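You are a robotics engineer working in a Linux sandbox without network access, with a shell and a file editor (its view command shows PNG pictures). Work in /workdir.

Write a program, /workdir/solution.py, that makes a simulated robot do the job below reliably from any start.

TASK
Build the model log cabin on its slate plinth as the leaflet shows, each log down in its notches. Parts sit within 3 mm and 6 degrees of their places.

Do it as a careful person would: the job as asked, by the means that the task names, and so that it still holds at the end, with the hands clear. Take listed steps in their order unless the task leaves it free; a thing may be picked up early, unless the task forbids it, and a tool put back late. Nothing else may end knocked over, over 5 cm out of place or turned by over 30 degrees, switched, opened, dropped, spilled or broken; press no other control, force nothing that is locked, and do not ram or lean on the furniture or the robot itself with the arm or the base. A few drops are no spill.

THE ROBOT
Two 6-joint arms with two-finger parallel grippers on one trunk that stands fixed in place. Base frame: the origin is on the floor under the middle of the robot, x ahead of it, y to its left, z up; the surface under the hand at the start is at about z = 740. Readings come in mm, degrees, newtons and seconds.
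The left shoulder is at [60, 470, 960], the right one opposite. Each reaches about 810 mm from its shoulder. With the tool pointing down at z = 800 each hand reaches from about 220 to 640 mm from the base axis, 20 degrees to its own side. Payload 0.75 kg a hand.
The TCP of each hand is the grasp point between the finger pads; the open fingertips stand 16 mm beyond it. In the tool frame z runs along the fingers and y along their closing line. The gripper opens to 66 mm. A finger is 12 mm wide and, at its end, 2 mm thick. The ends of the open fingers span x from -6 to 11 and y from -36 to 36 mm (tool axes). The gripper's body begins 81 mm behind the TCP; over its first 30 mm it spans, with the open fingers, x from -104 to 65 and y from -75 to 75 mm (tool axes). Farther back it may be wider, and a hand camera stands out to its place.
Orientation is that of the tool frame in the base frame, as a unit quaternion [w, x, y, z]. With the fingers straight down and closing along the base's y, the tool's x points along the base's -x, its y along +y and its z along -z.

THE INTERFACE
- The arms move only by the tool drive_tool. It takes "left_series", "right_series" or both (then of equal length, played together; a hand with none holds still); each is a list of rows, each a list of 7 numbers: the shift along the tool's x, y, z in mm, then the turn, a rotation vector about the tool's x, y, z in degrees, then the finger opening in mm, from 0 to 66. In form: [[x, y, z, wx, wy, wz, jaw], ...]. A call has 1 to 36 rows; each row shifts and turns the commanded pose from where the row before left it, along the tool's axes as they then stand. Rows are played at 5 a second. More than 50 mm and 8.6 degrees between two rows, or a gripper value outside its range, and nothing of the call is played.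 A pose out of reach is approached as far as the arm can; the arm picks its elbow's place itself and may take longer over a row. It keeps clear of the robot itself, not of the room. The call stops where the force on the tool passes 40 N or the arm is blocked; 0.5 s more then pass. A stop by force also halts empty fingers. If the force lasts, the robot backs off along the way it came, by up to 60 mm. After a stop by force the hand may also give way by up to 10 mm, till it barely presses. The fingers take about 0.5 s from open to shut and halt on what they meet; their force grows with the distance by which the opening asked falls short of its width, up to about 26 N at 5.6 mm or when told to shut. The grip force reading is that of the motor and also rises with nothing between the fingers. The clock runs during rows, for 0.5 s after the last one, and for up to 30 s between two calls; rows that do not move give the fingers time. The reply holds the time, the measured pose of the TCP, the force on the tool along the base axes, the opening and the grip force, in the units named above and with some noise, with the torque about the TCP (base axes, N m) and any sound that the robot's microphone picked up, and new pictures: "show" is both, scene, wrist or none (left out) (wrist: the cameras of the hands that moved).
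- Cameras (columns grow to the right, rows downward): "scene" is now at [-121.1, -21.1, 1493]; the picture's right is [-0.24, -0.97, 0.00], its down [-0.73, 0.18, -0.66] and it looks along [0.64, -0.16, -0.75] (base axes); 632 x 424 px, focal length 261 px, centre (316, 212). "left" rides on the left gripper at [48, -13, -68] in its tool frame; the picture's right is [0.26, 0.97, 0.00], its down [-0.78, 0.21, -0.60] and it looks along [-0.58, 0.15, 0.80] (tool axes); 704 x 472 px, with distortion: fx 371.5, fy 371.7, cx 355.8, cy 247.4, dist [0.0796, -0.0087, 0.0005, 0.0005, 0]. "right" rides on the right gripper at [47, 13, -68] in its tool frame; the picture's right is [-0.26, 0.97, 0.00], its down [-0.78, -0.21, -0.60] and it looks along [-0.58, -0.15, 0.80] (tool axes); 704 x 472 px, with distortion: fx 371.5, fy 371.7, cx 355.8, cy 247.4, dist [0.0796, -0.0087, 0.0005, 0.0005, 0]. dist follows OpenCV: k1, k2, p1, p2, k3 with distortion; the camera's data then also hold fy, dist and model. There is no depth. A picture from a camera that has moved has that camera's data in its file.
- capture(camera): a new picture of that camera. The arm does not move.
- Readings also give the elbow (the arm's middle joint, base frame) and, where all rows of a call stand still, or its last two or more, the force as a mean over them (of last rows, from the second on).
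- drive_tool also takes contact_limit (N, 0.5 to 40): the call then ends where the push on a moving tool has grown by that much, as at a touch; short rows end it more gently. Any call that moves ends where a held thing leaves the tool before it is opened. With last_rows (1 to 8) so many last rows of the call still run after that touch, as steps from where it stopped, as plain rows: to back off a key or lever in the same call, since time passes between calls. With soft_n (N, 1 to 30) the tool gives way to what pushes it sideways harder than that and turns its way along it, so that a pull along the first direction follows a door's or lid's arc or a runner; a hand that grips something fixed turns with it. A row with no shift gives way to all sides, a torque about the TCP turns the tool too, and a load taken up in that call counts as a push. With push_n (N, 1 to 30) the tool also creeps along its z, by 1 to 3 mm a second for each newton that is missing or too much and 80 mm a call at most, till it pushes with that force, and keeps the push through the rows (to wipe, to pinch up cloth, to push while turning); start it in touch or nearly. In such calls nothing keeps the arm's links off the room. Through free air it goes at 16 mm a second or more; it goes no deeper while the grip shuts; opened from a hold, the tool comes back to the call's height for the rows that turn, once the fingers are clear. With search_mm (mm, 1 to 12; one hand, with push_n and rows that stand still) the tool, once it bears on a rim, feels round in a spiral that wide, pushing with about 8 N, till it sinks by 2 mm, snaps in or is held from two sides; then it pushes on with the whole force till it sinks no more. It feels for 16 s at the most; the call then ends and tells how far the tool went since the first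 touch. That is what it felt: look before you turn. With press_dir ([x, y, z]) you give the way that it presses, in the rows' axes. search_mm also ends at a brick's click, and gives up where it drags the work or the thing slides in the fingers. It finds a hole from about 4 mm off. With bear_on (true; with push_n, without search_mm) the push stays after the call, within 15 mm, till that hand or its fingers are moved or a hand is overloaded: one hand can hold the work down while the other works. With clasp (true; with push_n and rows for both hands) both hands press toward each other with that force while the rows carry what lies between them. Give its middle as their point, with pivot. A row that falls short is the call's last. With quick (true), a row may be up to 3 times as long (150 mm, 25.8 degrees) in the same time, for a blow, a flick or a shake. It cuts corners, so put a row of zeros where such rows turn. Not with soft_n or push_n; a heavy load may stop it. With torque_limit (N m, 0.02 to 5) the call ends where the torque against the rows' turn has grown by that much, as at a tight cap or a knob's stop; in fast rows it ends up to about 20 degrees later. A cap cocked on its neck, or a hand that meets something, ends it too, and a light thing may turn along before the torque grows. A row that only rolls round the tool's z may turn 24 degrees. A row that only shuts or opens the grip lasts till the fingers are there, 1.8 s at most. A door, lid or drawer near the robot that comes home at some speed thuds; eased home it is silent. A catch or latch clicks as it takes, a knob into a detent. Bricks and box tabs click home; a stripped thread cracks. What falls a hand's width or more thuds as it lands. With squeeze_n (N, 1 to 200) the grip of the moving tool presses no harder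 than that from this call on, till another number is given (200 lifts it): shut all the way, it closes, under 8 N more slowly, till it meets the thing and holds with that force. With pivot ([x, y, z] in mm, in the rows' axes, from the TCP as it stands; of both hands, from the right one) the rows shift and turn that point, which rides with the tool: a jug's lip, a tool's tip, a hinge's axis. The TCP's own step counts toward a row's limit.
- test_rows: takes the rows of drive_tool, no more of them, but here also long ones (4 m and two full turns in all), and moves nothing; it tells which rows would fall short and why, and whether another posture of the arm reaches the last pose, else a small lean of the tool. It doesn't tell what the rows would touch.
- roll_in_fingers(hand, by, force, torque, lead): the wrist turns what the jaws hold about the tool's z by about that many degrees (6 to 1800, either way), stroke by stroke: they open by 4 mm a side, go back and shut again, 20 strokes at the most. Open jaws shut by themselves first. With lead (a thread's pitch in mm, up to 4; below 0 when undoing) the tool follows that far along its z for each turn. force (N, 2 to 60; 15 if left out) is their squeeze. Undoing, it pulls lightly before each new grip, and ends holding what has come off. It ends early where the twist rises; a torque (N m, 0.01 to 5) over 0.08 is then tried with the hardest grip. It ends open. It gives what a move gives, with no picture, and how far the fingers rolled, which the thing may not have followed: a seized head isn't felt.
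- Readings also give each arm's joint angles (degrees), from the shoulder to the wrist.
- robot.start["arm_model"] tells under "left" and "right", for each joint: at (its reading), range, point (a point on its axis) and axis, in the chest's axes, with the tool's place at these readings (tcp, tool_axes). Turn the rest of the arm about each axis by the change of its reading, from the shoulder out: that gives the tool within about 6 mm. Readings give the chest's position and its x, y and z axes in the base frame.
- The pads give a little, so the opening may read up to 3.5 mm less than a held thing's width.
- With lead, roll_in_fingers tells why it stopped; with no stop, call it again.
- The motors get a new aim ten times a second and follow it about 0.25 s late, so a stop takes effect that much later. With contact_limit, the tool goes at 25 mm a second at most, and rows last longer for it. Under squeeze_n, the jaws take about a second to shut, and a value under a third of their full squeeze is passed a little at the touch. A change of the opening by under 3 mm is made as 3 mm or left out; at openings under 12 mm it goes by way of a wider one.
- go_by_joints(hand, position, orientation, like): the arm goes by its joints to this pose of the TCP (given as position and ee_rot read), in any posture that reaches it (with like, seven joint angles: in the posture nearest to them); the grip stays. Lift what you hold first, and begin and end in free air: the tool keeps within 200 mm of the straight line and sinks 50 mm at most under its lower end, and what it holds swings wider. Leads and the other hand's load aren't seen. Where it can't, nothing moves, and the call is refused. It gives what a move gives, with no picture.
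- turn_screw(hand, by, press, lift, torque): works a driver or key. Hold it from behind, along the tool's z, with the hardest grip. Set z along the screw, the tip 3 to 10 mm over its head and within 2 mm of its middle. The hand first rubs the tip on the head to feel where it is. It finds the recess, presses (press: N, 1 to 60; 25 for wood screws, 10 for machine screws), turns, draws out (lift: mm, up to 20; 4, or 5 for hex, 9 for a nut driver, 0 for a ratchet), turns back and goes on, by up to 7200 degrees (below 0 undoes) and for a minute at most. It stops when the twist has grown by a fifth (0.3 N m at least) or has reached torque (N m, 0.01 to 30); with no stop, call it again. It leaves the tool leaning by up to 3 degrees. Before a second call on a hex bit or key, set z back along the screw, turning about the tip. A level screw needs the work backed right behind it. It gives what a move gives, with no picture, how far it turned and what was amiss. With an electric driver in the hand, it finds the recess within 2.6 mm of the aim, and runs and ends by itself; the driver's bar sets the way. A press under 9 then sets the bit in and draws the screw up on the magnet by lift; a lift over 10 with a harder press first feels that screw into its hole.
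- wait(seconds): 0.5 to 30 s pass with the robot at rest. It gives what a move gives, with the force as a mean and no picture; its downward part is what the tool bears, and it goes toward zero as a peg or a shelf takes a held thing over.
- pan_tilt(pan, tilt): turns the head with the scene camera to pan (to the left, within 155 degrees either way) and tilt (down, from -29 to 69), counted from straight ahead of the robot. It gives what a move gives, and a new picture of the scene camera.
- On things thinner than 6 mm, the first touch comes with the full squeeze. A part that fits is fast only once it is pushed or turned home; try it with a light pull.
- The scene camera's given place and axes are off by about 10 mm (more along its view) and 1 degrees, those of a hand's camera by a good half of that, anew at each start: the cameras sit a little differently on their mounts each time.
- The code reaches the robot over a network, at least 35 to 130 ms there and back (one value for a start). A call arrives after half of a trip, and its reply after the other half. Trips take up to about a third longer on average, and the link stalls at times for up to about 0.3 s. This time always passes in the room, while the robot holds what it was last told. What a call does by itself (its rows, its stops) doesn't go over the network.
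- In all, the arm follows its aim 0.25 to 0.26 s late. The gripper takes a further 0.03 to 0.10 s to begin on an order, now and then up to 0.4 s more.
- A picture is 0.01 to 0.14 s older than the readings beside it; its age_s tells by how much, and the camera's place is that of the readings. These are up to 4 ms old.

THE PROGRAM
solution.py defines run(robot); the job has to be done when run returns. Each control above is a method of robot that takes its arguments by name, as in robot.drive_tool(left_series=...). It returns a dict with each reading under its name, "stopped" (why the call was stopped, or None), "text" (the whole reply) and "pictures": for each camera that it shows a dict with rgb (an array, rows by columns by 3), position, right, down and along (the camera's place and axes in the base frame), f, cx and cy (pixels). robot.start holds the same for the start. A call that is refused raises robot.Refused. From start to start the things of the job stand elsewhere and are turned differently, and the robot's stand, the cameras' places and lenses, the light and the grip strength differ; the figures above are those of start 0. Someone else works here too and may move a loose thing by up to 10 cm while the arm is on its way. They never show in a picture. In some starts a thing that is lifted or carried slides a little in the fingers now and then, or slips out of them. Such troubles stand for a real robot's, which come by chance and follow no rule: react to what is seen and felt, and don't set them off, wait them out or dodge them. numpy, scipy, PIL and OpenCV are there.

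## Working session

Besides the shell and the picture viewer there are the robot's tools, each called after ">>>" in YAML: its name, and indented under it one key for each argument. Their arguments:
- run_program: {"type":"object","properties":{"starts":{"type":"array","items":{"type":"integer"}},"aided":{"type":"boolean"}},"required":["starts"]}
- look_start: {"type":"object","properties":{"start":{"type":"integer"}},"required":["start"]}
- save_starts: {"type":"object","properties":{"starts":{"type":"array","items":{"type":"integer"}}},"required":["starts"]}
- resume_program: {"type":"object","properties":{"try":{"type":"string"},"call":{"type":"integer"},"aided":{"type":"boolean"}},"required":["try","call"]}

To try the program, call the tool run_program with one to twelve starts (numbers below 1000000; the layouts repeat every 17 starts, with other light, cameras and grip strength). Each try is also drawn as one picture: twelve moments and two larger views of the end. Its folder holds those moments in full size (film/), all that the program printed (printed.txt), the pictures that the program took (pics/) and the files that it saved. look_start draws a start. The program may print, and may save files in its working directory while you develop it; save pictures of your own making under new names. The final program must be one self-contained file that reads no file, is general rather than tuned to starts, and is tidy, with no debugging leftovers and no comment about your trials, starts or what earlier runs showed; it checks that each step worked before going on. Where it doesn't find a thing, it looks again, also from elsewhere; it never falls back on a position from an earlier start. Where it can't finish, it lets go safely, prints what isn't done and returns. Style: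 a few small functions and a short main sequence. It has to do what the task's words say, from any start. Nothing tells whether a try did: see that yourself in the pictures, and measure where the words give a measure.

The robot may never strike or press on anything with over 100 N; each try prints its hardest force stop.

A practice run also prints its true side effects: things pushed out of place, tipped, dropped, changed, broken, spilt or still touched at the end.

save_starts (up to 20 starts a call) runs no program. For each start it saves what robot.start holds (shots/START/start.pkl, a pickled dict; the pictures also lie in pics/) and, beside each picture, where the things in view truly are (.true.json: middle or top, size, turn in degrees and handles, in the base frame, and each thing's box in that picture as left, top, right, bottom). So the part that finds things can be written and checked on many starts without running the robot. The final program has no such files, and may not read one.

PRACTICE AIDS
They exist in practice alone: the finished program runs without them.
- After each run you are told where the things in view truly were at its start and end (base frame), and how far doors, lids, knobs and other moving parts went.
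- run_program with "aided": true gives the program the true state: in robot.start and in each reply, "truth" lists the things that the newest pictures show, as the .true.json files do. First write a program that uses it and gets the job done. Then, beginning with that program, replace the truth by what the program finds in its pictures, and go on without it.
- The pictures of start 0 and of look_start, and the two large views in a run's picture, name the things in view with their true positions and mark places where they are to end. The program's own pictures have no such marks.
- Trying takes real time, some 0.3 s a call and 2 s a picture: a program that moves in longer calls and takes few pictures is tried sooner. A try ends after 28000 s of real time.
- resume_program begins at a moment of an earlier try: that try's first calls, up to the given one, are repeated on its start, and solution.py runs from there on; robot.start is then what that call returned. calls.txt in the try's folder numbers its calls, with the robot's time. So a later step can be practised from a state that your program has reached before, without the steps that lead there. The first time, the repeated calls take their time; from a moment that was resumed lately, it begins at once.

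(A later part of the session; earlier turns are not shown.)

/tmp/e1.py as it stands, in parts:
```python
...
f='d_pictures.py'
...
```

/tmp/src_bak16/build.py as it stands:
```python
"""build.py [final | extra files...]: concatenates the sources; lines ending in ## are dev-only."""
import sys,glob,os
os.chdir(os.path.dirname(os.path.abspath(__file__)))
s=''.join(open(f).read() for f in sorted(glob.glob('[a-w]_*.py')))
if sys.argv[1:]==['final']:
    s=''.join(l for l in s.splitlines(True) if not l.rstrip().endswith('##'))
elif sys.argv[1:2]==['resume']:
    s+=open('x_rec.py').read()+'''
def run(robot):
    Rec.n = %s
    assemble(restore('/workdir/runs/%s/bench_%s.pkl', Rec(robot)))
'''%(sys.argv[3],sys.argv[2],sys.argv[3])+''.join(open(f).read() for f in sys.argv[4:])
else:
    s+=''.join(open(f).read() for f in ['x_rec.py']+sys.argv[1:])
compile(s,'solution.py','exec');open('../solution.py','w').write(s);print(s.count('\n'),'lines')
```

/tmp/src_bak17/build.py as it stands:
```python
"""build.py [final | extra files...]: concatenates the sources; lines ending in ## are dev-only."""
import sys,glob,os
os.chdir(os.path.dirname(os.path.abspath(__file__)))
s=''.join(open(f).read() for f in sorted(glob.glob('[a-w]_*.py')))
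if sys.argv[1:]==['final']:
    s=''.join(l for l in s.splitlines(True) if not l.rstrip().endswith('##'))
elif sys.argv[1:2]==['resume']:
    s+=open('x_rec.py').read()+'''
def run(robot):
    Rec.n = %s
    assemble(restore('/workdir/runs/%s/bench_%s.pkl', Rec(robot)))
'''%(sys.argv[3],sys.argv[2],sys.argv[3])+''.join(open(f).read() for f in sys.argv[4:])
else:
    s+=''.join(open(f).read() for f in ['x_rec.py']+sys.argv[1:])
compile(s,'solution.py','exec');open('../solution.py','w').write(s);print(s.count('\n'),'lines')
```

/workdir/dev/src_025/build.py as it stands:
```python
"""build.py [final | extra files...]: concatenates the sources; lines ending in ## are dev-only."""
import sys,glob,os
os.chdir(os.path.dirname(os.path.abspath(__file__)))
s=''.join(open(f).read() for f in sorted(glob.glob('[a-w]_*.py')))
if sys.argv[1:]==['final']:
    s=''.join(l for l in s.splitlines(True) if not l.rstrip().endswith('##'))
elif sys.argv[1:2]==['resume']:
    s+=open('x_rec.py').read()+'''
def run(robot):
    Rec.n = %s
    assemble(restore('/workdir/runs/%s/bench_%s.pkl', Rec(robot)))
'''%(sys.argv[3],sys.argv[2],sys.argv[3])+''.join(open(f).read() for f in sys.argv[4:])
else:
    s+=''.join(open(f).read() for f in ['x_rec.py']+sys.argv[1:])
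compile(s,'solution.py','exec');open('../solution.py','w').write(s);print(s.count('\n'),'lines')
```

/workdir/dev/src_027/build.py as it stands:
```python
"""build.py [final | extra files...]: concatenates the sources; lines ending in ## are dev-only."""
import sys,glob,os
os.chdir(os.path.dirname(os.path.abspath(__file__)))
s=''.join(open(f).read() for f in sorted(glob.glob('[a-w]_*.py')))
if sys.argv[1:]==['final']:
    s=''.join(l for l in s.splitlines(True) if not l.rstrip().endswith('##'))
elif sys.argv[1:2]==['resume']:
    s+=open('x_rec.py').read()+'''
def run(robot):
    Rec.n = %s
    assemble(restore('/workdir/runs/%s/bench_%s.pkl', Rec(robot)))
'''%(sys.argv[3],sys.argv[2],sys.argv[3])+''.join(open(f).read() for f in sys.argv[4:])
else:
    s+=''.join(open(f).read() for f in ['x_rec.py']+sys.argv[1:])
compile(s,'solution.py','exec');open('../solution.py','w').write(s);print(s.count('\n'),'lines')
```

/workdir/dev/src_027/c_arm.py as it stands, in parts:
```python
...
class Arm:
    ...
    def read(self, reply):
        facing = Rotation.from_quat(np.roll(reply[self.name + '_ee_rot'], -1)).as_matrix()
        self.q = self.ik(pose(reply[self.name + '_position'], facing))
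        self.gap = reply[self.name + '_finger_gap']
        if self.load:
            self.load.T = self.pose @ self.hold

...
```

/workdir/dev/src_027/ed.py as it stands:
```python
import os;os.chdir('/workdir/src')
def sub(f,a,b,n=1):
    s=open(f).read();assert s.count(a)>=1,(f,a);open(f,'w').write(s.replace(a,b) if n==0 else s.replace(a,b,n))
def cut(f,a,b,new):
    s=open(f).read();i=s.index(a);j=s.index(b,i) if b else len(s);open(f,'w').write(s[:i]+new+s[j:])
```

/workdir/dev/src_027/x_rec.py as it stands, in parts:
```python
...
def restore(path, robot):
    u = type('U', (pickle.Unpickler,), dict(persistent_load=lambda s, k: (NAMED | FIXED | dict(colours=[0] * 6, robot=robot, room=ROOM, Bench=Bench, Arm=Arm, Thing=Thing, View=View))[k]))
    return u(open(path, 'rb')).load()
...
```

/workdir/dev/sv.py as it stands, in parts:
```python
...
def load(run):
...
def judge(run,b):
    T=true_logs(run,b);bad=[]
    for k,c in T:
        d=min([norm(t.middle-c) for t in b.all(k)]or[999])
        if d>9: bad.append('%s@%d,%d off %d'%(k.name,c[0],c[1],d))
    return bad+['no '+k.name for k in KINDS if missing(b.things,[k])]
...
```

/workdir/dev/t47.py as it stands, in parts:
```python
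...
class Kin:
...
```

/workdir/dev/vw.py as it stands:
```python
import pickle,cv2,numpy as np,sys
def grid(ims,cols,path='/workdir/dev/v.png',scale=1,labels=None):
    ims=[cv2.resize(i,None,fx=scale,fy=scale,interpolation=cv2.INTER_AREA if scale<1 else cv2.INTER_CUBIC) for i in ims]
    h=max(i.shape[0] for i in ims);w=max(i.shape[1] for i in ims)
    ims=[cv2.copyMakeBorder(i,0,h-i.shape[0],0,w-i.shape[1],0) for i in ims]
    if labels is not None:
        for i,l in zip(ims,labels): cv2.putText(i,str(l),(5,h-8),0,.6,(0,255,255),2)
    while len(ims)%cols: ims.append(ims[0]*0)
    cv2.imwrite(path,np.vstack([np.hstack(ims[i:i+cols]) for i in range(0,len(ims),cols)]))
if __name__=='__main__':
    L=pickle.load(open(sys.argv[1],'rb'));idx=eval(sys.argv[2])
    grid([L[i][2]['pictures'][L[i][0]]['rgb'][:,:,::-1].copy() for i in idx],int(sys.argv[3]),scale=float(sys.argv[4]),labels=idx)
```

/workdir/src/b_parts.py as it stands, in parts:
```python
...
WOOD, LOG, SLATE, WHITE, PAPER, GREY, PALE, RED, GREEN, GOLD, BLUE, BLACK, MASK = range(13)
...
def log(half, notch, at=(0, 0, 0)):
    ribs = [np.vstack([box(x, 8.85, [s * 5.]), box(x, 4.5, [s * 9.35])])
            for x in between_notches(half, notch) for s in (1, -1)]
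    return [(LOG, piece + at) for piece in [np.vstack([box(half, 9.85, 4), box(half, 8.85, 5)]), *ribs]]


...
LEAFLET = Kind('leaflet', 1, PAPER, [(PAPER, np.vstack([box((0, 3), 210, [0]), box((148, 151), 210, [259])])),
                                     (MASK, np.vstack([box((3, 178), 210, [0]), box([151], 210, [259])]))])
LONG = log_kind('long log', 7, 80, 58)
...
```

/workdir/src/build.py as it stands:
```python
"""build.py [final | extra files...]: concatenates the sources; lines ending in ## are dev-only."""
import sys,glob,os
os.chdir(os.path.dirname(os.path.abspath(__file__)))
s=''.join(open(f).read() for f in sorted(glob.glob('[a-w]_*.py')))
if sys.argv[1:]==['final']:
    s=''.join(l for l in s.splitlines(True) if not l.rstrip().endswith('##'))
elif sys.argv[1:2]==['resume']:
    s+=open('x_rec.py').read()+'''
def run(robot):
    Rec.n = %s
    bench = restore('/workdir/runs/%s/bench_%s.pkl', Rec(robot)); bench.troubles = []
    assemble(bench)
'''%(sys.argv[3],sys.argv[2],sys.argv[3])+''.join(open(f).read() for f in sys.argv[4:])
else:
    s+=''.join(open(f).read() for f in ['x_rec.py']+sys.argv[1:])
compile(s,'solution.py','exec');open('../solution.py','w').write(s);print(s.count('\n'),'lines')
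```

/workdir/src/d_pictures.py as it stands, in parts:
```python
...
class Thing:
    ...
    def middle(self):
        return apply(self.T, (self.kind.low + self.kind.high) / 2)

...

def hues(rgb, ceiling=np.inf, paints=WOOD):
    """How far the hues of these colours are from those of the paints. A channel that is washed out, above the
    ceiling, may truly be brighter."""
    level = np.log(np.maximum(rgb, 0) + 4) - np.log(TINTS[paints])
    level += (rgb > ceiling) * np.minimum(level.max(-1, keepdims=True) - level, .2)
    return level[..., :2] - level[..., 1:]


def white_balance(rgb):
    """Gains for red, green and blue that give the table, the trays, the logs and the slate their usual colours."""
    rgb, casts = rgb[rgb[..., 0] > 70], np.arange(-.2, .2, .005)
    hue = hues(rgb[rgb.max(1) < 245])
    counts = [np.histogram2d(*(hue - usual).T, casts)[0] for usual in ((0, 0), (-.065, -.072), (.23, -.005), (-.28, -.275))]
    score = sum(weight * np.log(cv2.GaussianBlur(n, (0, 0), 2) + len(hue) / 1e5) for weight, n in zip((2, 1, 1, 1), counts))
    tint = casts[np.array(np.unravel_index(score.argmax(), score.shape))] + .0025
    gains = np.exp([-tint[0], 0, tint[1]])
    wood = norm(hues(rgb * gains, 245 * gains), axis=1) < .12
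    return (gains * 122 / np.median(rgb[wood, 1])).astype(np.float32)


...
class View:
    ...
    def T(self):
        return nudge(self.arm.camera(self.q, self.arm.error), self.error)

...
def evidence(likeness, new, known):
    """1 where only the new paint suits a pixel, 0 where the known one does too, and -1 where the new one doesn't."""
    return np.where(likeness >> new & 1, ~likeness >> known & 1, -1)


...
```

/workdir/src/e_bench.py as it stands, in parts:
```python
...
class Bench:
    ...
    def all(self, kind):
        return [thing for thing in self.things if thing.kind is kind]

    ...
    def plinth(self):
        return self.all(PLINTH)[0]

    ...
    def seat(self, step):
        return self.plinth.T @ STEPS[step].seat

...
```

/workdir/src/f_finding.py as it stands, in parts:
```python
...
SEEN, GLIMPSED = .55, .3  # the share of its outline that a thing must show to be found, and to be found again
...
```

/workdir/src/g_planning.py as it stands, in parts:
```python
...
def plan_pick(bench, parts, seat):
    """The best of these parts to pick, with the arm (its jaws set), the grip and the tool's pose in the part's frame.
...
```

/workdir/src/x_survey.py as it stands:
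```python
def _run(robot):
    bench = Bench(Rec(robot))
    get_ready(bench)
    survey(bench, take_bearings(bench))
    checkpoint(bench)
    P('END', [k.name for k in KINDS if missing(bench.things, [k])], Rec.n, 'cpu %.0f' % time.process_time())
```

>>> save_starts:
  starts: [100,101,102,103,104,105,106,107,108,109,110,111,112,113,114,115,116,117,118,119]

```text
shots/100: start.pkl, pics/000_scene.true.json, pics/000_right.true.json, pics/000_left.true.json
shots/101: start.pkl, pics/000_scene.true.json, pics/000_right.true.json, pics/000_left.true.json
shots/102: start.pkl, pics/000_scene.true.json, pics/000_right.true.json, pics/000_left.true.json
shots/103: start.pkl, pics/000_scene.true.json, pics/000_right.true.json, pics/000_left.true.json
shots/104: start.pkl, pics/000_scene.true.json, pics/000_right.true.json, pics/000_left.true.json
shots/105: start.pkl, pics/000_scene.true.json, pics/000_right.true.json, pics/000_left.true.json
shots/106: start.pkl, pics/000_scene.true.json, pics/000_right.true.json, pics/000_left.true.json
shots/107: start.pkl, pics/000_scene.true.json, pics/000_right.true.json, pics/000_left.true.json
shots/108: start.pkl, pics/000_scene.true.json, pics/000_right.true.json, pics/000_left.true.json
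shots/109: start.pkl, pics/000_scene.true.json, pics/000_right.true.json, pics/000_left.true.json
shots/110: start.pkl, pics/000_scene.true.json, pics/000_right.true.json, pics/000_left.true.json
shots/111: start.pkl, pics/000_scene.true.json, pics/000_right.true.json, pics/000_left.true.json
shots/112: start.pkl, pics/000_scene.true.json, pics/000_right.true.json, pics/000_left.true.json
shots/113: start.pkl, pics/000_scene.true.json, pics/000_right.true.json, pics/000_left.true.json
shots/114: start.pkl, pics/000_scene.true.json, pics/000_right.true.json, pics/000_left.true.json
shots/115: start.pkl, pics/000_scene.true.json, pics/000_right.true.json, pics/000_left.true.json
shots/116: start.pkl, pics/000_scene.true.json, pics/000_right.true.json, pics/000_left.true.json
shots/117: start.pkl, pics/000_scene.true.json, pics/000_right.true.json, pics/000_left.true.json
shots/118: start.pkl, pics/000_scene.true.json, pics/000_right.true.json, pics/000_left.true.json
shots/119: start.pkl, pics/000_scene.true.json, pics/000_right.true.json, pics/000_left.true.json
```

>>> save_starts:
  starts: [120,121,122,123,124,125,126,127,128,129,130,131,132,133,134,135,136,137,138,139]

```text
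shots/120: start.pkl, pics/000_scene.true.json, pics/000_right.true.json, pics/000_left.true.json
shots/121: start.pkl, pics/000_scene.true.json, pics/000_right.true.json, pics/000_left.true.json
shots/122: start.pkl, pics/000_scene.true.json, pics/000_right.true.json, pics/000_left.true.json
shots/123: start.pkl, pics/000_scene.true.json, pics/000_right.true.json, pics/000_left.true.json
shots/124: start.pkl, pics/000_scene.true.json, pics/000_right.true.json, pics/000_left.true.json
shots/125: start.pkl, pics/000_scene.true.json, pics/000_right.true.json, pics/000_left.true.json
shots/126: start.pkl, pics/000_scene.true.json, pics/000_right.true.json, pics/000_left.true.json
shots/127: start.pkl, pics/000_scene.true.json, pics/000_right.true.json, pics/000_left.true.json
shots/128: start.pkl, pics/000_scene.true.json, pics/000_right.true.json, pics/000_left.true.json
shots/129: start.pkl, pics/000_scene.true.json, pics/000_right.true.json, pics/000_left.true.json
shots/130: start.pkl, pics/000_scene.true.json, pics/000_right.true.json, pics/000_left.true.json
shots/131: start.pkl, pics/000_scene.true.json, pics/000_right.true.json, pics/000_left.true.json
shots/132: start.pkl, pics/000_scene.true.json, pics/000_right.true.json, pics/000_left.true.json
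shots/133: start.pkl, pics/000_scene.true.json, pics/000_right.true.json, pics/000_left.true.json
shots/134: start.pkl, pics/000_scene.true.json, pics/000_right.true.json, pics/000_left.true.json
shots/135: start.pkl, pics/000_scene.true.json, pics/000_right.true.json, pics/000_left.true.json
shots/136: start.pkl, pics/000_scene.true.json, pics/000_right.true.json, pics/000_left.true.json
shots/137: start.pkl, pics/000_scene.true.json, pics/000_right.true.json, pics/000_left.true.json
shots/138: start.pkl, pics/000_scene.true.json, pics/000_right.true.json, pics/000_left.true.json
shots/139: start.pkl, pics/000_scene.true.json, pics/000_right.true.json, pics/000_left.true.json
```

>>> save_starts:
  starts: [140,141,142,143,144,145,146,147,148,149,150,151,152,153,154,155,156,157,158,159]

```text
shots/140: start.pkl, pics/000_scene.true.json, pics/000_right.true.json, pics/000_left.true.json
shots/141: start.pkl, pics/000_scene.true.json, pics/000_right.true.json, pics/000_left.true.json
shots/142: start.pkl, pics/000_scene.true.json, pics/000_right.true.json, pics/000_left.true.json
shots/143: start.pkl, pics/000_scene.true.json, pics/000_right.true.json, pics/000_left.true.json
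shots/144: start.pkl, pics/000_scene.true.json, pics/000_right.true.json, pics/000_left.true.json
shots/145: start.pkl, pics/000_scene.true.json, pics/000_right.true.json, pics/000_left.true.json
shots/146: start.pkl, pics/000_scene.true.json, pics/000_right.true.json, pics/000_left.true.json
shots/147: start.pkl, pics/000_scene.true.json, pics/000_right.true.json, pics/000_left.true.json
shots/148: start.pkl, pics/000_scene.true.json, pics/000_right.true.json, pics/000_left.true.json
shots/149: start.pkl, pics/000_scene.true.json, pics/000_right.true.json, pics/000_left.true.json
shots/150: start.pkl, pics/000_scene.true.json, pics/000_right.true.json, pics/000_left.true.json
shots/151: start.pkl, pics/000_scene.true.json, pics/000_right.true.json, pics/000_left.true.json
shots/152: start.pkl, pics/000_scene.true.json, pics/000_right.true.json, pics/000_left.true.json
shots/153: start.pkl, pics/000_scene.true.json, pics/000_right.true.json, pics/000_left.true.json
shots/154: start.pkl, pics/000_scene.true.json, pics/000_right.true.json, pics/000_left.true.json
shots/155: start.pkl, pics/000_scene.true.json, pics/000_right.true.json, pics/000_left.true.json
shots/156: start.pkl, pics/000_scene.true.json, pics/000_right.true.json, pics/000_left.true.json
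shots/157: start.pkl, pics/000_scene.true.json, pics/000_right.true.json, pics/000_left.true.json
shots/158: start.pkl, pics/000_scene.true.json, pics/000_right.true.json, pics/000_left.true.json
shots/159: start.pkl, pics/000_scene.true.json, pics/000_right.true.json, pics/000_left.true.json
```

```bash
cd /workdir/dev && export OMP_NUM_THREADS=1 OPENBLAS_NUM_THREADS=1 && cat > t60.py <<'E'
import sys;sys.path.insert(0,'/workdir/dev')
from off import *
R=[]
for s in range(100,160):
    st=pickle.load(open(f'/workdir/shots/{s}/start.pkl','rb'))
    for n in ('right','left'):
        im=st['pictures'][n]['rgb'];f=im.astype(np.float32);g=white_balance(cv2.blur(f,(5,5))[::5,::5])
        G=f[...,1];noise=np.median(abs(G-cv2.GaussianBlur(G,(0,0),1.5)))*g[1]
        a,b=(np.percentile(np.hypot(*np.gradient(cv2.GaussianBlur(G,(0,0),k))),99.5) for k in (.5,3))
        R.append((s,n,g[1],np.log(g[0]/g[1]),np.log(g[2]/g[1]),noise,a/b,(im[...,0]>245).mean(),im))
ims=[];lab=[]
for k,name in enumerate(['gain','r','b','noise','sharp','clip'],2):
    R.sort(key=lambda r:r[k]);print(name,'med %.2f'%R[60][k],*['%d%s:%.2f'%(r[0],r[1][0],r[k]) for r in R[:4]+R[-4:]])
    for r in (R[0],R[-1]): ims.append(r[-1][...,::-1].copy());lab.append('%d%s %s'%(r[0],r[1][0],name))
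grid(ims,4,scale=.55,labels=lab)
E
python t60.py
```

```text
gain med 0.89 156l:0.63 102l:0.65 132l:0.67 127l:0.67 145r:1.25 158r:1.25 127r:1.30 105r:1.32
r med -0.02 141l:-0.12 109l:-0.11 127r:-0.09 140r:-0.09 129l:0.05 146l:0.05 102r:0.06 136r:0.20
b med 0.01 136r:-0.17 156r:-0.09 156l:-0.08 146r:-0.07 135r:0.09 159r:0.10 113l:0.11 141l:0.11
noise med 1.05 142l:0.54 132l:0.58 150l:0.59 154l:0.61 134r:2.05 112r:2.17 130r:2.18 145r:2.57
sharp med 2.98 143l:1.77 141l:2.04 130l:2.08 144l:2.08 124r:3.92 155r:3.99 111r:4.02 109r:4.16
clip med 0.03 109l:0.00 158r:0.00 146l:0.00 127r:0.00 127l:0.23 113l:0.23 132l:0.25 156l:0.25
```

View /workdir/dev/v.png

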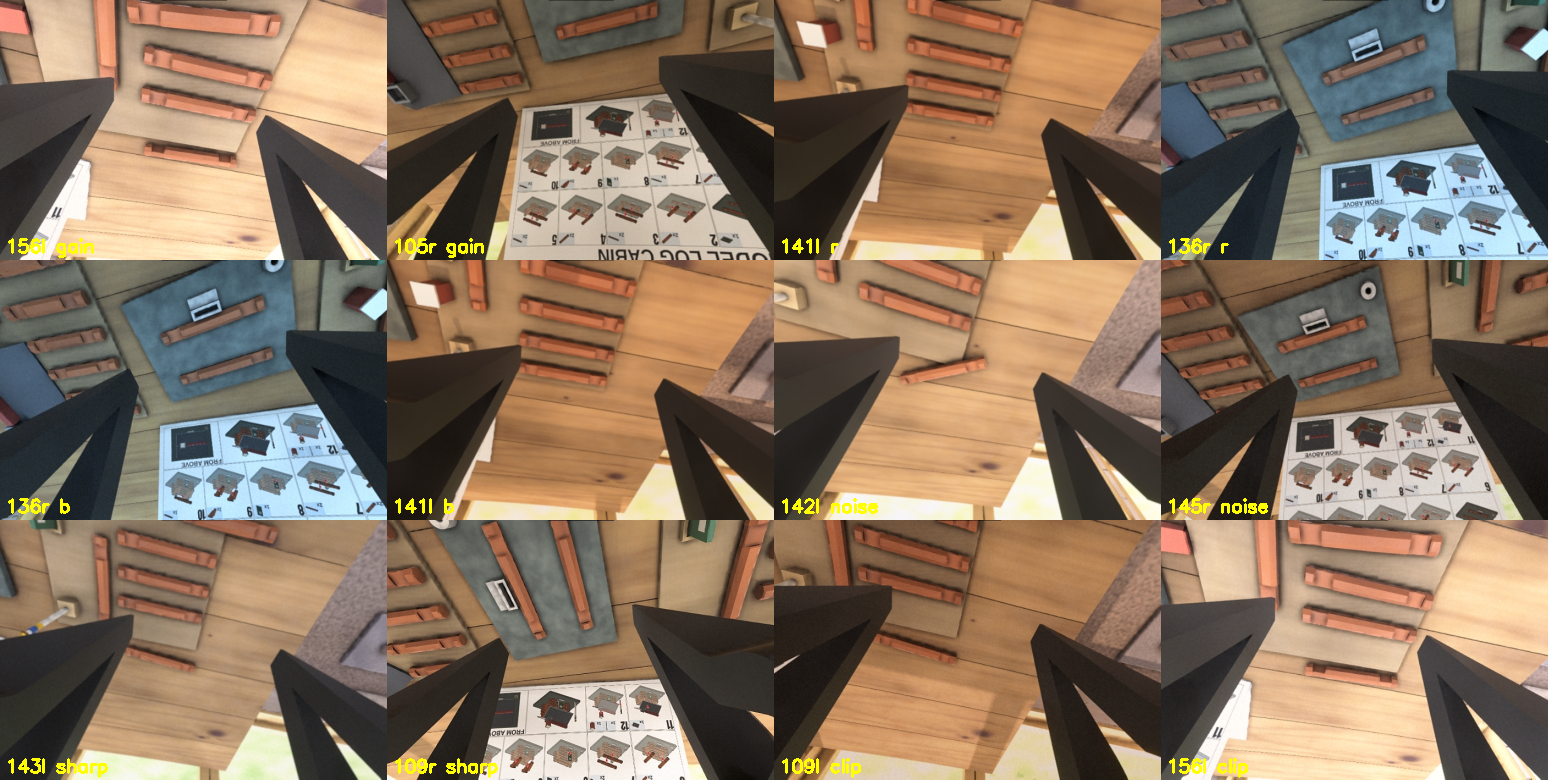

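```bash
cd /workdir/src && python - <<'E'
from ed import *
f='d_pictures.py'
sub(f,"def hues(rgb, ceiling=np.inf, paints=WOOD):","def hues(rgb, ceiling, paints):")
sub(f,"- level, .2)","- level, np.maximum(np.log(np.max(ceiling) / ceiling), .2))")
sub(f,"np.arange(-.2, .2, .005)","np.arange(-.3, .3, .005)")
sub(f,"hues(rgb[rgb.max(1) < 245])","hues(rgb[rgb.max(1) < 245], 245, WOOD)")
sub(f,"245 * gains)","245 * gains, WOOD)")
E
python build.py x_survey.py; cd ../dev; export OMP_NUM_THREADS=1 OPENBLAS_NUM_THREADS=1; python t60.py | head -3
```

```text
1655 lines
gain med 0.89 156l:0.63 102l:0.65 132l:0.67 127l:0.67 145r:1.25 158r:1.25 127r:1.30 105r:1.32
r med -0.02 141l:-0.12 109l:-0.11 127r:-0.09 140r:-0.09 129l:0.05 146l:0.05 102r:0.06 136r:0.21
b med 0.01 136r:-0.17 156r:-0.09 156l:-0.08 146r:-0.07 135r:0.09 159r:0.10 113l:0.11 141l:0.11
```

>>> run_program:
  starts: [156,105,136,141,143,145,127,102,109]
  aided: true

```text
start 156: the program ran to its end; ended at 184 s after 78 calls; force stops 0; side effects: none; picture: runs/031_start156/film.png
truly, at the start (base frame, mm): cabin plinth middle [379.0, -323.0, 757.0], turned -91.0 degrees; short log middle [227.0, -555.0, 759.0], turned -92.0 degrees; long log middle [225.0, 40.0, 759.0], turned -89.0 degrees; short log middle [279.0, -556.0, 759.0], turned -92.0 degrees; long log middle [277.0, 42.0, 759.0], turned -89.0 degrees; short log middle [331.0, -558.0, 759.0], turned -92.0 degrees; long log middle [332.0, 24.0, 759.0], turned 99.0 degrees; short log middle [382.0, -559.0, 759.0], turned -92.0 degrees; long log middle [381.0, 44.0, 759.0], turned -89.0 degrees; short log middle [434.0, -561.0, 759.0], turned -92.0 degrees; long log middle [433.0, 45.0, 759.0], turned -89.0 degrees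; short log middle [486.0, -562.0, 759.0], turned -92.0 degrees; long log middle [537.0, 57.0, 750.0], turned 92.0 degrees; gable middle [222.0, -709.0, 772.0], turned -92.0 degrees; gable middle [274.0, -710.0, 772.0], turned -92.0 degrees; long log middle [358.0, -79.0, 759.0], turned 1.0 degrees
truly, at the end (base frame, mm): cabin plinth middle [379.0, -323.0, 757.0], turned -91.0 degrees; short log middle [227.0, -555.0, 759.0], turned -92.0 degrees; long log middle [225.0, 40.0, 759.0], turned -89.0 degrees; short log middle [279.0, -556.0, 759.0], turned -92.0 degrees; long log middle [277.0, 42.0, 759.0], turned -89.0 degrees; short log middle [331.0, -558.0, 759.0], turned -92.0 degrees; long log middle [332.0, 24.0, 759.0], turned 99.0 degrees; short log middle [382.0, -559.0, 759.0], turned -92.0 degrees; long log middle [381.0, 44.0, 759.0], turned -89.0 degrees; short log middle [434.0, -561.0, 759.0], turned -92.0 degrees; long log middle [433.0, 45.0, 759.0], turned -89.0 degrees; short log middle [486.0, -562.0, 759.0], turned -92.0 degrees; long log middle [537.0, 57.0, 750.0], turned 92.0 degrees; gable middle [222.0, -709.0, 772.0], turned -92.0 degrees; gable middle [274.0, -710.0, 772.0], turned -92.0 degrees; long log middle [358.0, -79.0, 759.0], turned 1.0 degrees

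start 105: the program ran to its end; ended at 172 s after 74 calls; force stops 0; side effects: none; picture: runs/031_start105/film.png
truly, at the start (base frame, mm): cabin plinth middle [379.0, -323.0, 757.0], turned -91.0 degrees; short log middle [227.0, -555.0, 759.0], turned -92.0 degrees; long log middle [225.0, 40.0, 759.0], turned -89.0 degrees; short log middle [279.0, -556.0, 759.0], turned -92.0 degrees; long log middle [277.0, 42.0, 759.0], turned -89.0 degrees; short log middle [331.0, -558.0, 759.0], turned -92.0 degrees; long log middle [332.0, 24.0, 759.0], turned 99.0 degrees; short log middle [383.0, -559.0, 759.0], turned -92.0 degrees; long log middle [381.0, 44.0, 759.0], turned -89.0 degrees; short log middle [435.0, -561.0, 759.0], turned -92.0 degrees; long log middle [433.0, 45.0, 759.0], turned -89.0 degrees; short log middle [487.0, -562.0, 759.0], turned -92.0 degrees; long log middle [537.0, 58.0, 750.0], turned 92.0 degrees; gable middle [223.0, -709.0, 772.0], turned -92.0 degrees; gable middle [275.0, -710.0, 772.0], turned -92.0 degrees; long log middle [358.0, -79.0, 759.0], turned 1.0 degrees
truly, at the end (base frame, mm): cabin plinth middle [379.0, -323.0, 757.0], turned -91.0 degrees; short log middle [227.0, -555.0, 759.0], turned -92.0 degrees; long log middle [225.0, 40.0, 759.0], turned -89.0 degrees; short log middle [279.0, -556.0, 759.0], turned -92.0 degrees; long log middle [277.0, 42.0, 759.0], turned -89.0 degrees; short log middle [331.0, -558.0, 759.0], turned -92.0 degrees; long log middle [332.0, 24.0, 759.0], turned 99.0 degrees; short log middle [383.0, -559.0, 759.0], turned -92.0 degrees; long log middle [381.0, 44.0, 759.0], turned -89.0 degrees; short log middle [435.0, -561.0, 759.0], turned -92.0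 degrees; long log middle [433.0, 45.0, 759.0], turned -89.0 degrees; short log middle [487.0, -562.0, 759.0], turned -92.0 degrees; long log middle [537.0, 58.0, 750.0], turned 92.0 degrees; gable middle [223.0, -709.0, 772.0], turned -92.0 degrees; gable middle [275.0, -710.0, 772.0], turned -92.0 degrees; long log middle [358.0, -79.0, 759.0], turned 1.0 degrees

start 136: the program ran to its end; ended at 170 s after 79 calls; force stops 0; side effects: none; picture: runs/031_start136/film.png
truly, at the start (base frame, mm): cabin plinth middle [436.0, -211.0, 757.0], turned -85.0 degrees; short log middle [278.0, -443.0, 759.0], turned -92.0 degrees; long log middle [269.0, 149.0, 759.0], turned -89.0 degrees; short log middle [330.0, -445.0, 759.0], turned -92.0 degrees; long log middle [323.0, 109.0, 759.0], turned 80.0 degrees; short log middle [382.0, -447.0, 759.0], turned -92.0 degrees; long log middle [373.0, 150.0, 759.0], turned -89.0 degrees; short log middle [433.0, -450.0, 759.0], turned -92.0 degrees; long log middle [425.0, 150.0, 759.0], turned -89.0 degrees; short log middle [485.0, -452.0, 759.0], turned -92.0 degrees; long log middle [477.0, 151.0, 759.0], turned -89.0 degrees; short log middle [537.0, -454.0, 759.0], turned -92.0 degrees; long log middle [529.0, 151.0, 759.0], turned -89.0 degrees; gable middle [271.0, -597.0, 772.0], turned -92.0 degrees; gable middle [323.0, -599.0, 772.0], turned -92.0 degrees; long log middle [475.0, 32.0, 759.0], turned -177.0 degrees
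truly, at the end (base frame, mm): cabin plinth middle [436.0, -211.0, 757.0], turned -85.0 degrees; short log middle [278.0, -443.0, 759.0], turned -92.0 degrees; long log middle [269.0, 149.0, 759.0], turned -89.0 degrees; short log middle [330.0, -445.0, 759.0], turned -92.0 degrees; long log middle [323.0, 109.0, 759.0], turned 80.0 degrees; short log middle [382.0, -447.0, 759.0], turned -92.0 degrees; long log middle [373.0, 150.0, 759.0], turned -89.0 degrees; short log middle [433.0, -450.0, 759.0], turned -92.0 degrees; long log middle [425.0, 150.0, 759.0], turned -89.0 degrees; short log middle [485.0, -452.0, 759.0], turned -92.0 degrees; long log middle [477.0, 151.0, 759.0], turned -89.0 degrees; short log middle [537.0, -454.0, 759.0], turned -92.0 degrees; long log middle [529.0, 151.0, 759.0], turned -89.0 degrees; gable middle [271.0, -597.0, 772.0], turned -92.0 degrees; gable middle [323.0, -599.0, 772.0], turned -92.0 degrees; long log middle [475.0, 32.0, 759.0], turned -177.0 degrees

start 141: the program ran to its end; ended at 176 s after 77 calls; force stops 0; side effects: none; picture: runs/031_start141/film.png
truly, at the start (base frame, mm): cabin plinth middle [395.0, -306.0, 757.0], turned 96.0 degrees; short log middle [225.0, -564.0, 759.0], turned -88.0 degrees; long log middle [223.0, 66.0, 759.0], turned -89.0 degrees; short log middle [277.0, -562.0, 759.0], turned -88.0 degrees; long log middle [275.0, 67.0, 759.0], turned -89.0 degrees; short log middle [329.0, -560.0, 759.0], turned -88.0 degrees; long log middle [327.0, 68.0, 759.0], turned -89.0 degrees; short log middle [381.0, -558.0, 759.0], turned -88.0 degrees; long log middle [379.0, 69.0, 759.0], turned -89.0 degrees; short log middle [433.0, -556.0, 759.0],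 turned -88.0 degrees; long log middle [431.0, 70.0, 759.0], turned -89.0 degrees; short log middle [485.0, -554.0, 759.0], turned -88.0 degrees; long log middle [483.0, 71.0, 759.0], turned -89.0 degrees; gable middle [231.0, -718.0, 772.0], turned -88.0 degrees; gable middle [283.0, -716.0, 772.0], turned -88.0 degrees; long log middle [320.0, -72.0, 759.0], turned 1.0 degrees
truly, at the end (base frame, mm): cabin plinth middle [395.0, -306.0, 757.0], turned 96.0 degrees; short log middle [225.0, -564.0, 759.0], turned -88.0 degrees; long log middle [223.0, 66.0, 759.0], turned -89.0 degrees; short log middle [277.0, -562.0, 759.0], turned -88.0 degrees; long log middle [275.0, 67.0, 759.0], turned -89.0 degrees; short log middle [329.0, -560.0, 759.0], turned -88.0 degrees; long log middle [327.0, 68.0, 759.0], turned -89.0 degrees; short log middle [381.0, -558.0, 759.0], turned -88.0 degrees; long log middle [379.0, 69.0, 759.0], turned -89.0 degrees; short log middle [433.0, -556.0, 759.0], turned -88.0 degrees; long log middle [431.0, 70.0, 759.0], turned -89.0 degrees; short log middle [485.0, -554.0, 759.0], turned -88.0 degrees; long log middle [483.0, 71.0, 759.0], turned -89.0 degrees; gable middle [231.0, -718.0, 772.0], turned -88.0 degrees; gable middle [283.0, -716.0, 772.0], turned -88.0 degrees; long log middle [320.0, -72.0, 759.0], turned 1.0 degrees

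start 143: the program ran to its end; ended at 173 s after 78 calls; force stops 0; side effects: none; picture: runs/031_start143/film.png
truly, at the start (base frame, mm): cabin plinth middle [371.0, -173.0, 757.0], turned 4.0 degrees; short log middle [230.0, -388.0, 759.0], turned -90.0 degrees; long log middle [225.0, 198.0, 759.0], turned -89.0 degrees; short log middle [282.0, -388.0, 759.0], turned -90.0 degrees; long log middle [275.0, 279.0, 759.0], turned 92.0 degrees; short log middle [334.0, -388.0, 759.0], turned -90.0 degrees; long log middle [329.0, 201.0, 759.0], turned -89.0 degrees; short log middle [386.0, -388.0, 759.0], turned -90.0 degrees; long log middle [381.0, 202.0, 759.0], turned -89.0 degrees; short log middle [438.0, -388.0, 759.0], turned -90.0 degrees; long log middle [433.0, 203.0, 759.0], turned -89.0 degrees; short log middle [490.0, -388.0, 759.0], turned -90.0 degrees; long log middle [557.0, 219.0, 750.0], turned 85.0 degrees; gable middle [230.0, -542.0, 772.0], turned -90.0 degrees; gable middle [282.0, -542.0, 772.0], turned -90.0 degrees; long log middle [418.0, 94.0, 759.0], turned -179.0 degrees
truly, at the end (base frame, mm): cabin plinth middle [371.0, -173.0, 757.0], turned 4.0 degrees; short log middle [230.0, -388.0, 759.0], turned -90.0 degrees; long log middle [225.0, 198.0, 759.0], turned -89.0 degrees; short log middle [282.0, -388.0, 759.0], turned -90.0 degrees; long log middle [275.0, 279.0, 759.0], turned 92.0 degrees; short log middle [334.0, -388.0, 759.0], turned -90.0 degrees; long log middle [329.0, 201.0, 759.0], turned -89.0 degrees; short log middle [386.0, -388.0, 759.0], turned -90.0 degrees; long log middle [381.0, 202.0, 759.0], turned -89.0 degrees; short log middle [438.0, -388.0, 759.0], turned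 -90.0 degrees; long log middle [433.0, 203.0, 759.0], turned -89.0 degrees; short log middle [490.0, -388.0, 759.0], turned -90.0 degrees; long log middle [557.0, 219.0, 750.0], turned 85.0 degrees; gable middle [230.0, -542.0, 772.0], turned -90.0 degrees; gable middle [282.0, -542.0, 772.0], turned -90.0 degrees; long log middle [418.0, 94.0, 759.0], turned -179.0 degrees

start 145: the program ran to its end; ended at 158 s after 73 calls; force stops 0; side effects: none; picture: runs/031_start145/film.png
truly, at the start (base frame, mm): cabin plinth middle [401.0, -227.0, 757.0], turned -86.0 degrees; short log middle [230.0, -438.0, 759.0], turned -90.0 degrees; long log middle [218.0, 160.0, 759.0], turned -88.0 degrees; short log middle [282.0, -438.0, 759.0], turned -90.0 degrees; long log middle [270.0, 162.0, 759.0], turned -88.0 degrees; short log middle [334.0, -438.0, 759.0], turned -90.0 degrees; long log middle [322.0, 165.0, 759.0], turned -88.0 degrees; short log middle [386.0, -438.0, 759.0], turned -90.0 degrees; long log middle [374.0, 167.0, 759.0], turned -88.0 degrees; short log middle [438.0, -438.0, 759.0], turned -90.0 degrees; long log middle [418.0, 228.0, 759.0], turned -82.0 degrees; short log middle [490.0, -438.0, 759.0], turned -90.0 degrees; long log middle [478.0, 171.0, 759.0], turned -88.0 degrees; gable middle [230.0, -592.0, 772.0], turned -90.0 degrees; gable middle [282.0, -592.0, 772.0], turned -90.0 degrees; long log middle [354.0, 44.0, 759.0], turned 2.0 degrees
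truly, at the end (base frame, mm): cabin plinth middle [401.0, -227.0, 757.0], turned -86.0 degrees; short log middle [230.0, -438.0, 759.0], turned -90.0 degrees; long log middle [218.0, 160.0, 759.0], turned -88.0 degrees; short log middle [282.0, -438.0, 759.0], turned -90.0 degrees; long log middle [270.0, 162.0, 759.0], turned -88.0 degrees; short log middle [334.0, -438.0, 759.0], turned -90.0 degrees; long log middle [322.0, 165.0, 759.0], turned -88.0 degrees; short log middle [386.0, -438.0, 759.0], turned -90.0 degrees; long log middle [374.0, 167.0, 759.0], turned -88.0 degrees; short log middle [438.0, -438.0, 759.0], turned -90.0 degrees; long log middle [418.0, 228.0, 759.0], turned -82.0 degrees; short log middle [490.0, -438.0, 759.0], turned -90.0 degrees; long log middle [478.0, 171.0, 759.0], turned -88.0 degrees; gable middle [230.0, -592.0, 772.0], turned -90.0 degrees; gable middle [282.0, -592.0, 772.0], turned -90.0 degrees; long log middle [354.0, 44.0, 759.0], turned 2.0 degrees

start 127: the program ran to its end; ended at 188 s after 77 calls; force stops 0; side effects: none; picture: runs/031_start127/film.png
truly, at the start (base frame, mm): cabin plinth middle [415.0, -318.0, 757.0], turned -81.0 degrees; short log middle [244.0, -471.0, 759.0], turned -87.0 degrees; long log middle [211.0, 63.0, 759.0], turned -90.0 degrees; short log middle [282.0, -538.0, 759.0], turned -90.0 degrees; long log middle [263.0, 63.0, 759.0], turned -90.0 degrees; short log middle [334.0, -538.0, 759.0], turned -90.0 degrees; long log middle [315.0, 63.0, 759.0], turned -90.0 degrees; short log middle [386.0, -538.0, 759.0], turned -90.0 degrees; long log middle [367.0, 62.0, 759.0], turned -90.0 degrees; short log middle [438.0, -538.0, 759.0], turned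 -90.0 degrees; long log middle [419.0, 62.0, 759.0], turned -90.0 degrees; short log middle [490.0, -538.0, 759.0], turned -90.0 degrees; long log middle [480.0, 130.0, 759.0], turned -78.0 degrees; gable middle [230.0, -692.0, 772.0], turned -90.0 degrees; gable middle [311.0, -686.0, 772.0], turned 82.0 degrees; long log middle [295.0, -59.0, 759.0], turned 2.0 degrees
truly, at the end (base frame, mm): cabin plinth middle [415.0, -318.0, 757.0], turned -81.0 degrees; short log middle [244.0, -471.0, 759.0], turned -87.0 degrees; long log middle [211.0, 63.0, 759.0], turned -90.0 degrees; short log middle [282.0, -538.0, 759.0], turned -90.0 degrees; long log middle [263.0, 63.0, 759.0], turned -90.0 degrees; short log middle [334.0, -538.0, 759.0], turned -90.0 degrees; long log middle [315.0, 63.0, 759.0], turned -90.0 degrees; short log middle [386.0, -538.0, 759.0], turned -90.0 degrees; long log middle [367.0, 62.0, 759.0], turned -90.0 degrees; short log middle [438.0, -538.0, 759.0], turned -90.0 degrees; long log middle [419.0, 62.0, 759.0], turned -90.0 degrees; short log middle [490.0, -538.0, 759.0], turned -90.0 degrees; long log middle [480.0, 130.0, 759.0], turned -78.0 degrees; gable middle [230.0, -692.0, 772.0], turned -90.0 degrees; gable middle [311.0, -686.0, 772.0], turned 82.0 degrees; long log middle [295.0, -59.0, 759.0], turned 2.0 degrees

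start 102: the program ran to its end; ended at 181 s after 78 calls; force stops 0; side effects: none; picture: runs/031_start102/film.png
truly, at the start (base frame, mm): cabin plinth middle [436.0, -211.0, 757.0], turned -85.0 degrees; short log middle [278.0, -443.0, 759.0], turned -92.0 degrees; long log middle [269.0, 149.0, 759.0], turned -89.0 degrees; short log middle [330.0, -445.0, 759.0], turned -92.0 degrees; long log middle [323.0, 109.0, 759.0], turned 80.0 degrees; short log middle [382.0, -447.0, 759.0], turned -92.0 degrees; long log middle [373.0, 150.0, 759.0], turned -89.0 degrees; short log middle [433.0, -450.0, 759.0], turned -92.0 degrees; long log middle [425.0, 150.0, 759.0], turned -89.0 degrees; short log middle [485.0, -452.0, 759.0], turned -92.0 degrees; long log middle [477.0, 151.0, 759.0], turned -89.0 degrees; short log middle [537.0, -454.0, 759.0], turned -92.0 degrees; long log middle [529.0, 151.0, 759.0], turned -89.0 degrees; gable middle [271.0, -597.0, 772.0], turned -92.0 degrees; gable middle [323.0, -599.0, 772.0], turned -92.0 degrees; long log middle [475.0, 32.0, 759.0], turned -177.0 degrees
truly, at the end (base frame, mm): cabin plinth middle [436.0, -211.0, 757.0], turned -85.0 degrees; short log middle [278.0, -443.0, 759.0], turned -92.0 degrees; long log middle [269.0, 149.0, 759.0], turned -89.0 degrees; short log middle [330.0, -445.0, 759.0], turned -92.0 degrees; long log middle [323.0, 109.0, 759.0], turned 80.0 degrees; short log middle [382.0, -447.0, 759.0], turned -92.0 degrees; long log middle [373.0, 150.0, 759.0], turned -89.0 degrees; short log middle [433.0, -450.0, 759.0], turned -92.0 degrees; long log middle [425.0, 150.0, 759.0], turned -89.0 degrees; short log middle [485.0, -452.0, 759.0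], turned -92.0 degrees; long log middle [477.0, 151.0, 759.0], turned -89.0 degrees; short log middle [537.0, -454.0, 759.0], turned -92.0 degrees; long log middle [529.0, 151.0, 759.0], turned -89.0 degrees; gable middle [271.0, -597.0, 772.0], turned -92.0 degrees; gable middle [323.0, -599.0, 772.0], turned -92.0 degrees; long log middle [475.0, 32.0, 759.0], turned -177.0 degrees

start 109: the program ran to its end; ended at 191 s after 78 calls; force stops 0; side effects: none; picture: runs/031_start109/film.png
truly, at the start (base frame, mm): cabin plinth middle [371.0, -173.0, 757.0], turned 4.0 degrees; short log middle [230.0, -388.0, 759.0], turned -90.0 degrees; long log middle [225.0, 199.0, 759.0], turned -89.0 degrees; short log middle [282.0, -388.0, 759.0], turned -90.0 degrees; long log middle [275.0, 280.0, 759.0], turned 92.0 degrees; short log middle [334.0, -388.0, 759.0], turned -90.0 degrees; long log middle [329.0, 201.0, 759.0], turned -89.0 degrees; short log middle [386.0, -388.0, 759.0], turned -90.0 degrees; long log middle [381.0, 202.0, 759.0], turned -89.0 degrees; short log middle [438.0, -388.0, 759.0], turned -90.0 degrees; long log middle [433.0, 203.0, 759.0], turned -89.0 degrees; short log middle [490.0, -388.0, 759.0], turned -90.0 degrees; long log middle [557.0, 219.0, 750.0], turned 85.0 degrees; gable middle [230.0, -542.0, 772.0], turned -90.0 degrees; gable middle [282.0, -542.0, 772.0], turned -90.0 degrees; long log middle [418.0, 94.0, 759.0], turned -179.0 degrees
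truly, at the end (base frame, mm): cabin plinth middle [371.0, -173.0, 757.0], turned 4.0 degrees; short log middle [230.0, -388.0, 759.0], turned -90.0 degrees; long log middle [225.0, 199.0, 759.0], turned -89.0 degrees; short log middle [282.0, -388.0, 759.0], turned -90.0 degrees; long log middle [275.0, 280.0, 759.0], turned 92.0 degrees; short log middle [334.0, -388.0, 759.0], turned -90.0 degrees; long log middle [329.0, 201.0, 759.0], turned -89.0 degrees; short log middle [386.0, -388.0, 759.0], turned -90.0 degrees; long log middle [381.0, 202.0, 759.0], turned -89.0 degrees; short log middle [438.0, -388.0, 759.0], turned -90.0 degrees; long log middle [433.0, 203.0, 759.0], turned -89.0 degrees; short log middle [490.0, -388.0, 759.0], turned -90.0 degrees; long log middle [557.0, 219.0, 750.0], turned 85.0 degrees; gable middle [230.0, -542.0, 772.0], turned -90.0 degrees; gable middle [282.0, -542.0, 772.0], turned -90.0 degrees; long log middle [418.0, 94.0, 759.0], turned -179.0 degrees
```

```bash
cd /workdir/dev && export OMP_NUM_THREADS=1 OPENBLAS_NUM_THREADS=1 && cat > js.py <<'E'
"""js.py RUNPREFIX: judge the first survey of runs"""
import sys,re;sys.path.insert(0,'/workdir/dev')
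from off import *
import sv
for d in sorted(glob.glob('/workdir/runs/%s*'%sys.argv[1])):
    run=os.path.basename(d);c=sorted(int(f.split('_')[-1][:-4]) for f in glob.glob(d+'/bench_*.pkl'))
    L=open(d+'/out.txt').read().split('STEP')[0].splitlines();S_=[l for l in L if l.startswith('survey')]
    if not c: print(run,'none',L[-1]);continue
    b=restore(f'{d}/bench_{c[0]}.pkl',None);lf=b.all(LEAFLET);sh=sorted((float(x.split()[-1]),x.split()[-2]) for x in S_[-1][7:].split('|'))
    print(run,'L%d'%(int(run.split('start')[1])%17),'passes',len(S_),'calls',c[0],sh[:2],lf and (lf[0].T[:2,3]-b.plinth.middle[:2]).round(),sv.judge(run,b),'rolled',[round(abs(t.T[2,2]),1).item() for t in b.loose if abs(t.T[2,2])<.95])
E
python js.py 031; tail -qn1 ../runs/031*/out.txt | tr '\n' ';'
```

```text
031_start102 L0 passes 1 calls 78 [(0.68, 'gable'), (0.74, 'flagpole')] [179.  50.] [] rolled []
031_start105 L3 passes 1 calls 74 [(0.72, 'door'), (0.72, 'log')] [201.  -1.] [] rolled [0.4, 0.0]
031_start109 L7 passes 1 calls 78 [(0.74, 'door'), (0.74, 'flagpole')] [215. -12.] [] rolled []
031_start127 L8 passes 1 calls 77 [(0.68, 'door'), (0.71, 'flagpole')] [147.  15.] [] rolled []
031_start136 L0 passes 1 calls 79 [(0.64, 'gable'), (0.73, 'gable')] [179.  46.] [] rolled []
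031_start141 L5 passes 1 calls 77 [(0.65, 'door'), (0.71, 'flagpole')] [181.  42.] [] rolled []
031_start143 L7 passes 1 calls 78 [(0.71, 'door'), (0.72, 'flagpole')] [215. -15.] [] rolled []
031_start145 L9 passes 1 calls 73 [(0.71, 'flagpole'), (0.71, 'gable')] [179.  54.] [] rolled []
031_start156 L3 passes 1 calls 78 [(0.7, 'gable'), (0.7, 'gable')] [201.  -0.] [] rolled [0.4, 0.0]
END [] 78 cpu 70;END [] 74 cpu 68;END [] 78 cpu 68;END [] 77 cpu 67;END [] 79 cpu 68;END [] 77 cpu 69;END [] 78 cpu 70;END [] 73 cpu 69;END [] 78 cpu 71;
```

```bash
cd /workdir/src && python build.py && cd ../dev && export OMP_NUM_THREADS=1 OPENBLAS_NUM_THREADS=1 && cat > t61.py <<'E'
import sys,re;sys.path.insert(0,'/workdir/dev')
from t47 import *
run='027_start32';c=sorted(int(f.split('_')[-1][:-4]) for f in glob.glob(f'/workdir/runs/{run}/bench_*.pkl'))
b=restore(f'/workdir/runs/{run}/bench_{c[-1]}.pkl',None);Kin(b);b.troubles=[]
print(len(b.built),[(t.T[:3,3],t.T[2,:3]) for t in b.loose if t.kind is LONG])
for k in range(4):
    plan_pick(b,[t for t in b.loose if t.kind is LONG],b.seat(len(b.built)));b.troubles.append(len(b.built))
E
python t61.py; grep "^plan" ../runs/027_start32/out.txt | tail -1
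```

```text
1649 lines
15 [(array([565.47, 180.36, 757.72]), array([0.1 , 0.22, 0.97]))]
plan left long log [565.47 180.36 757.72] cost 13.5 grip 47 jaw 36 [-23.3   67.19  45.03 -18.01  69.46  35.84] [-0.08 -0.25 -0.96] cant 0
plan left long log [565.47 180.36 757.72] cost 14.3 grip 82 jaw 36 [-23.3   67.19  45.03 -18.01  69.46  35.84] [-0.08 -0.25 -0.96] cant 0
plan left long log [565.47 180.36 757.72] cost 14.2 grip 49 jaw 36 [-20.69  59.03  64.34 -33.34  48.94  50.55] [ 0.08 -0.44 -0.89] cant 0
plan left long log [565.47 180.36 757.72] cost 15.0 grip 46 jaw 36 [ -22.98   65.9    47.84  -18.2    68.09 -143.38] [-0.08 -0.25 -0.96] cant 0
plan left long log [565.47 180.36 757.72] cost 12.4 grip 75 jaw 36 [-40.31  67.41  50.57  35.54  66.83  -0.48] [ 0.39  0.38 -0.84] cant 0
```

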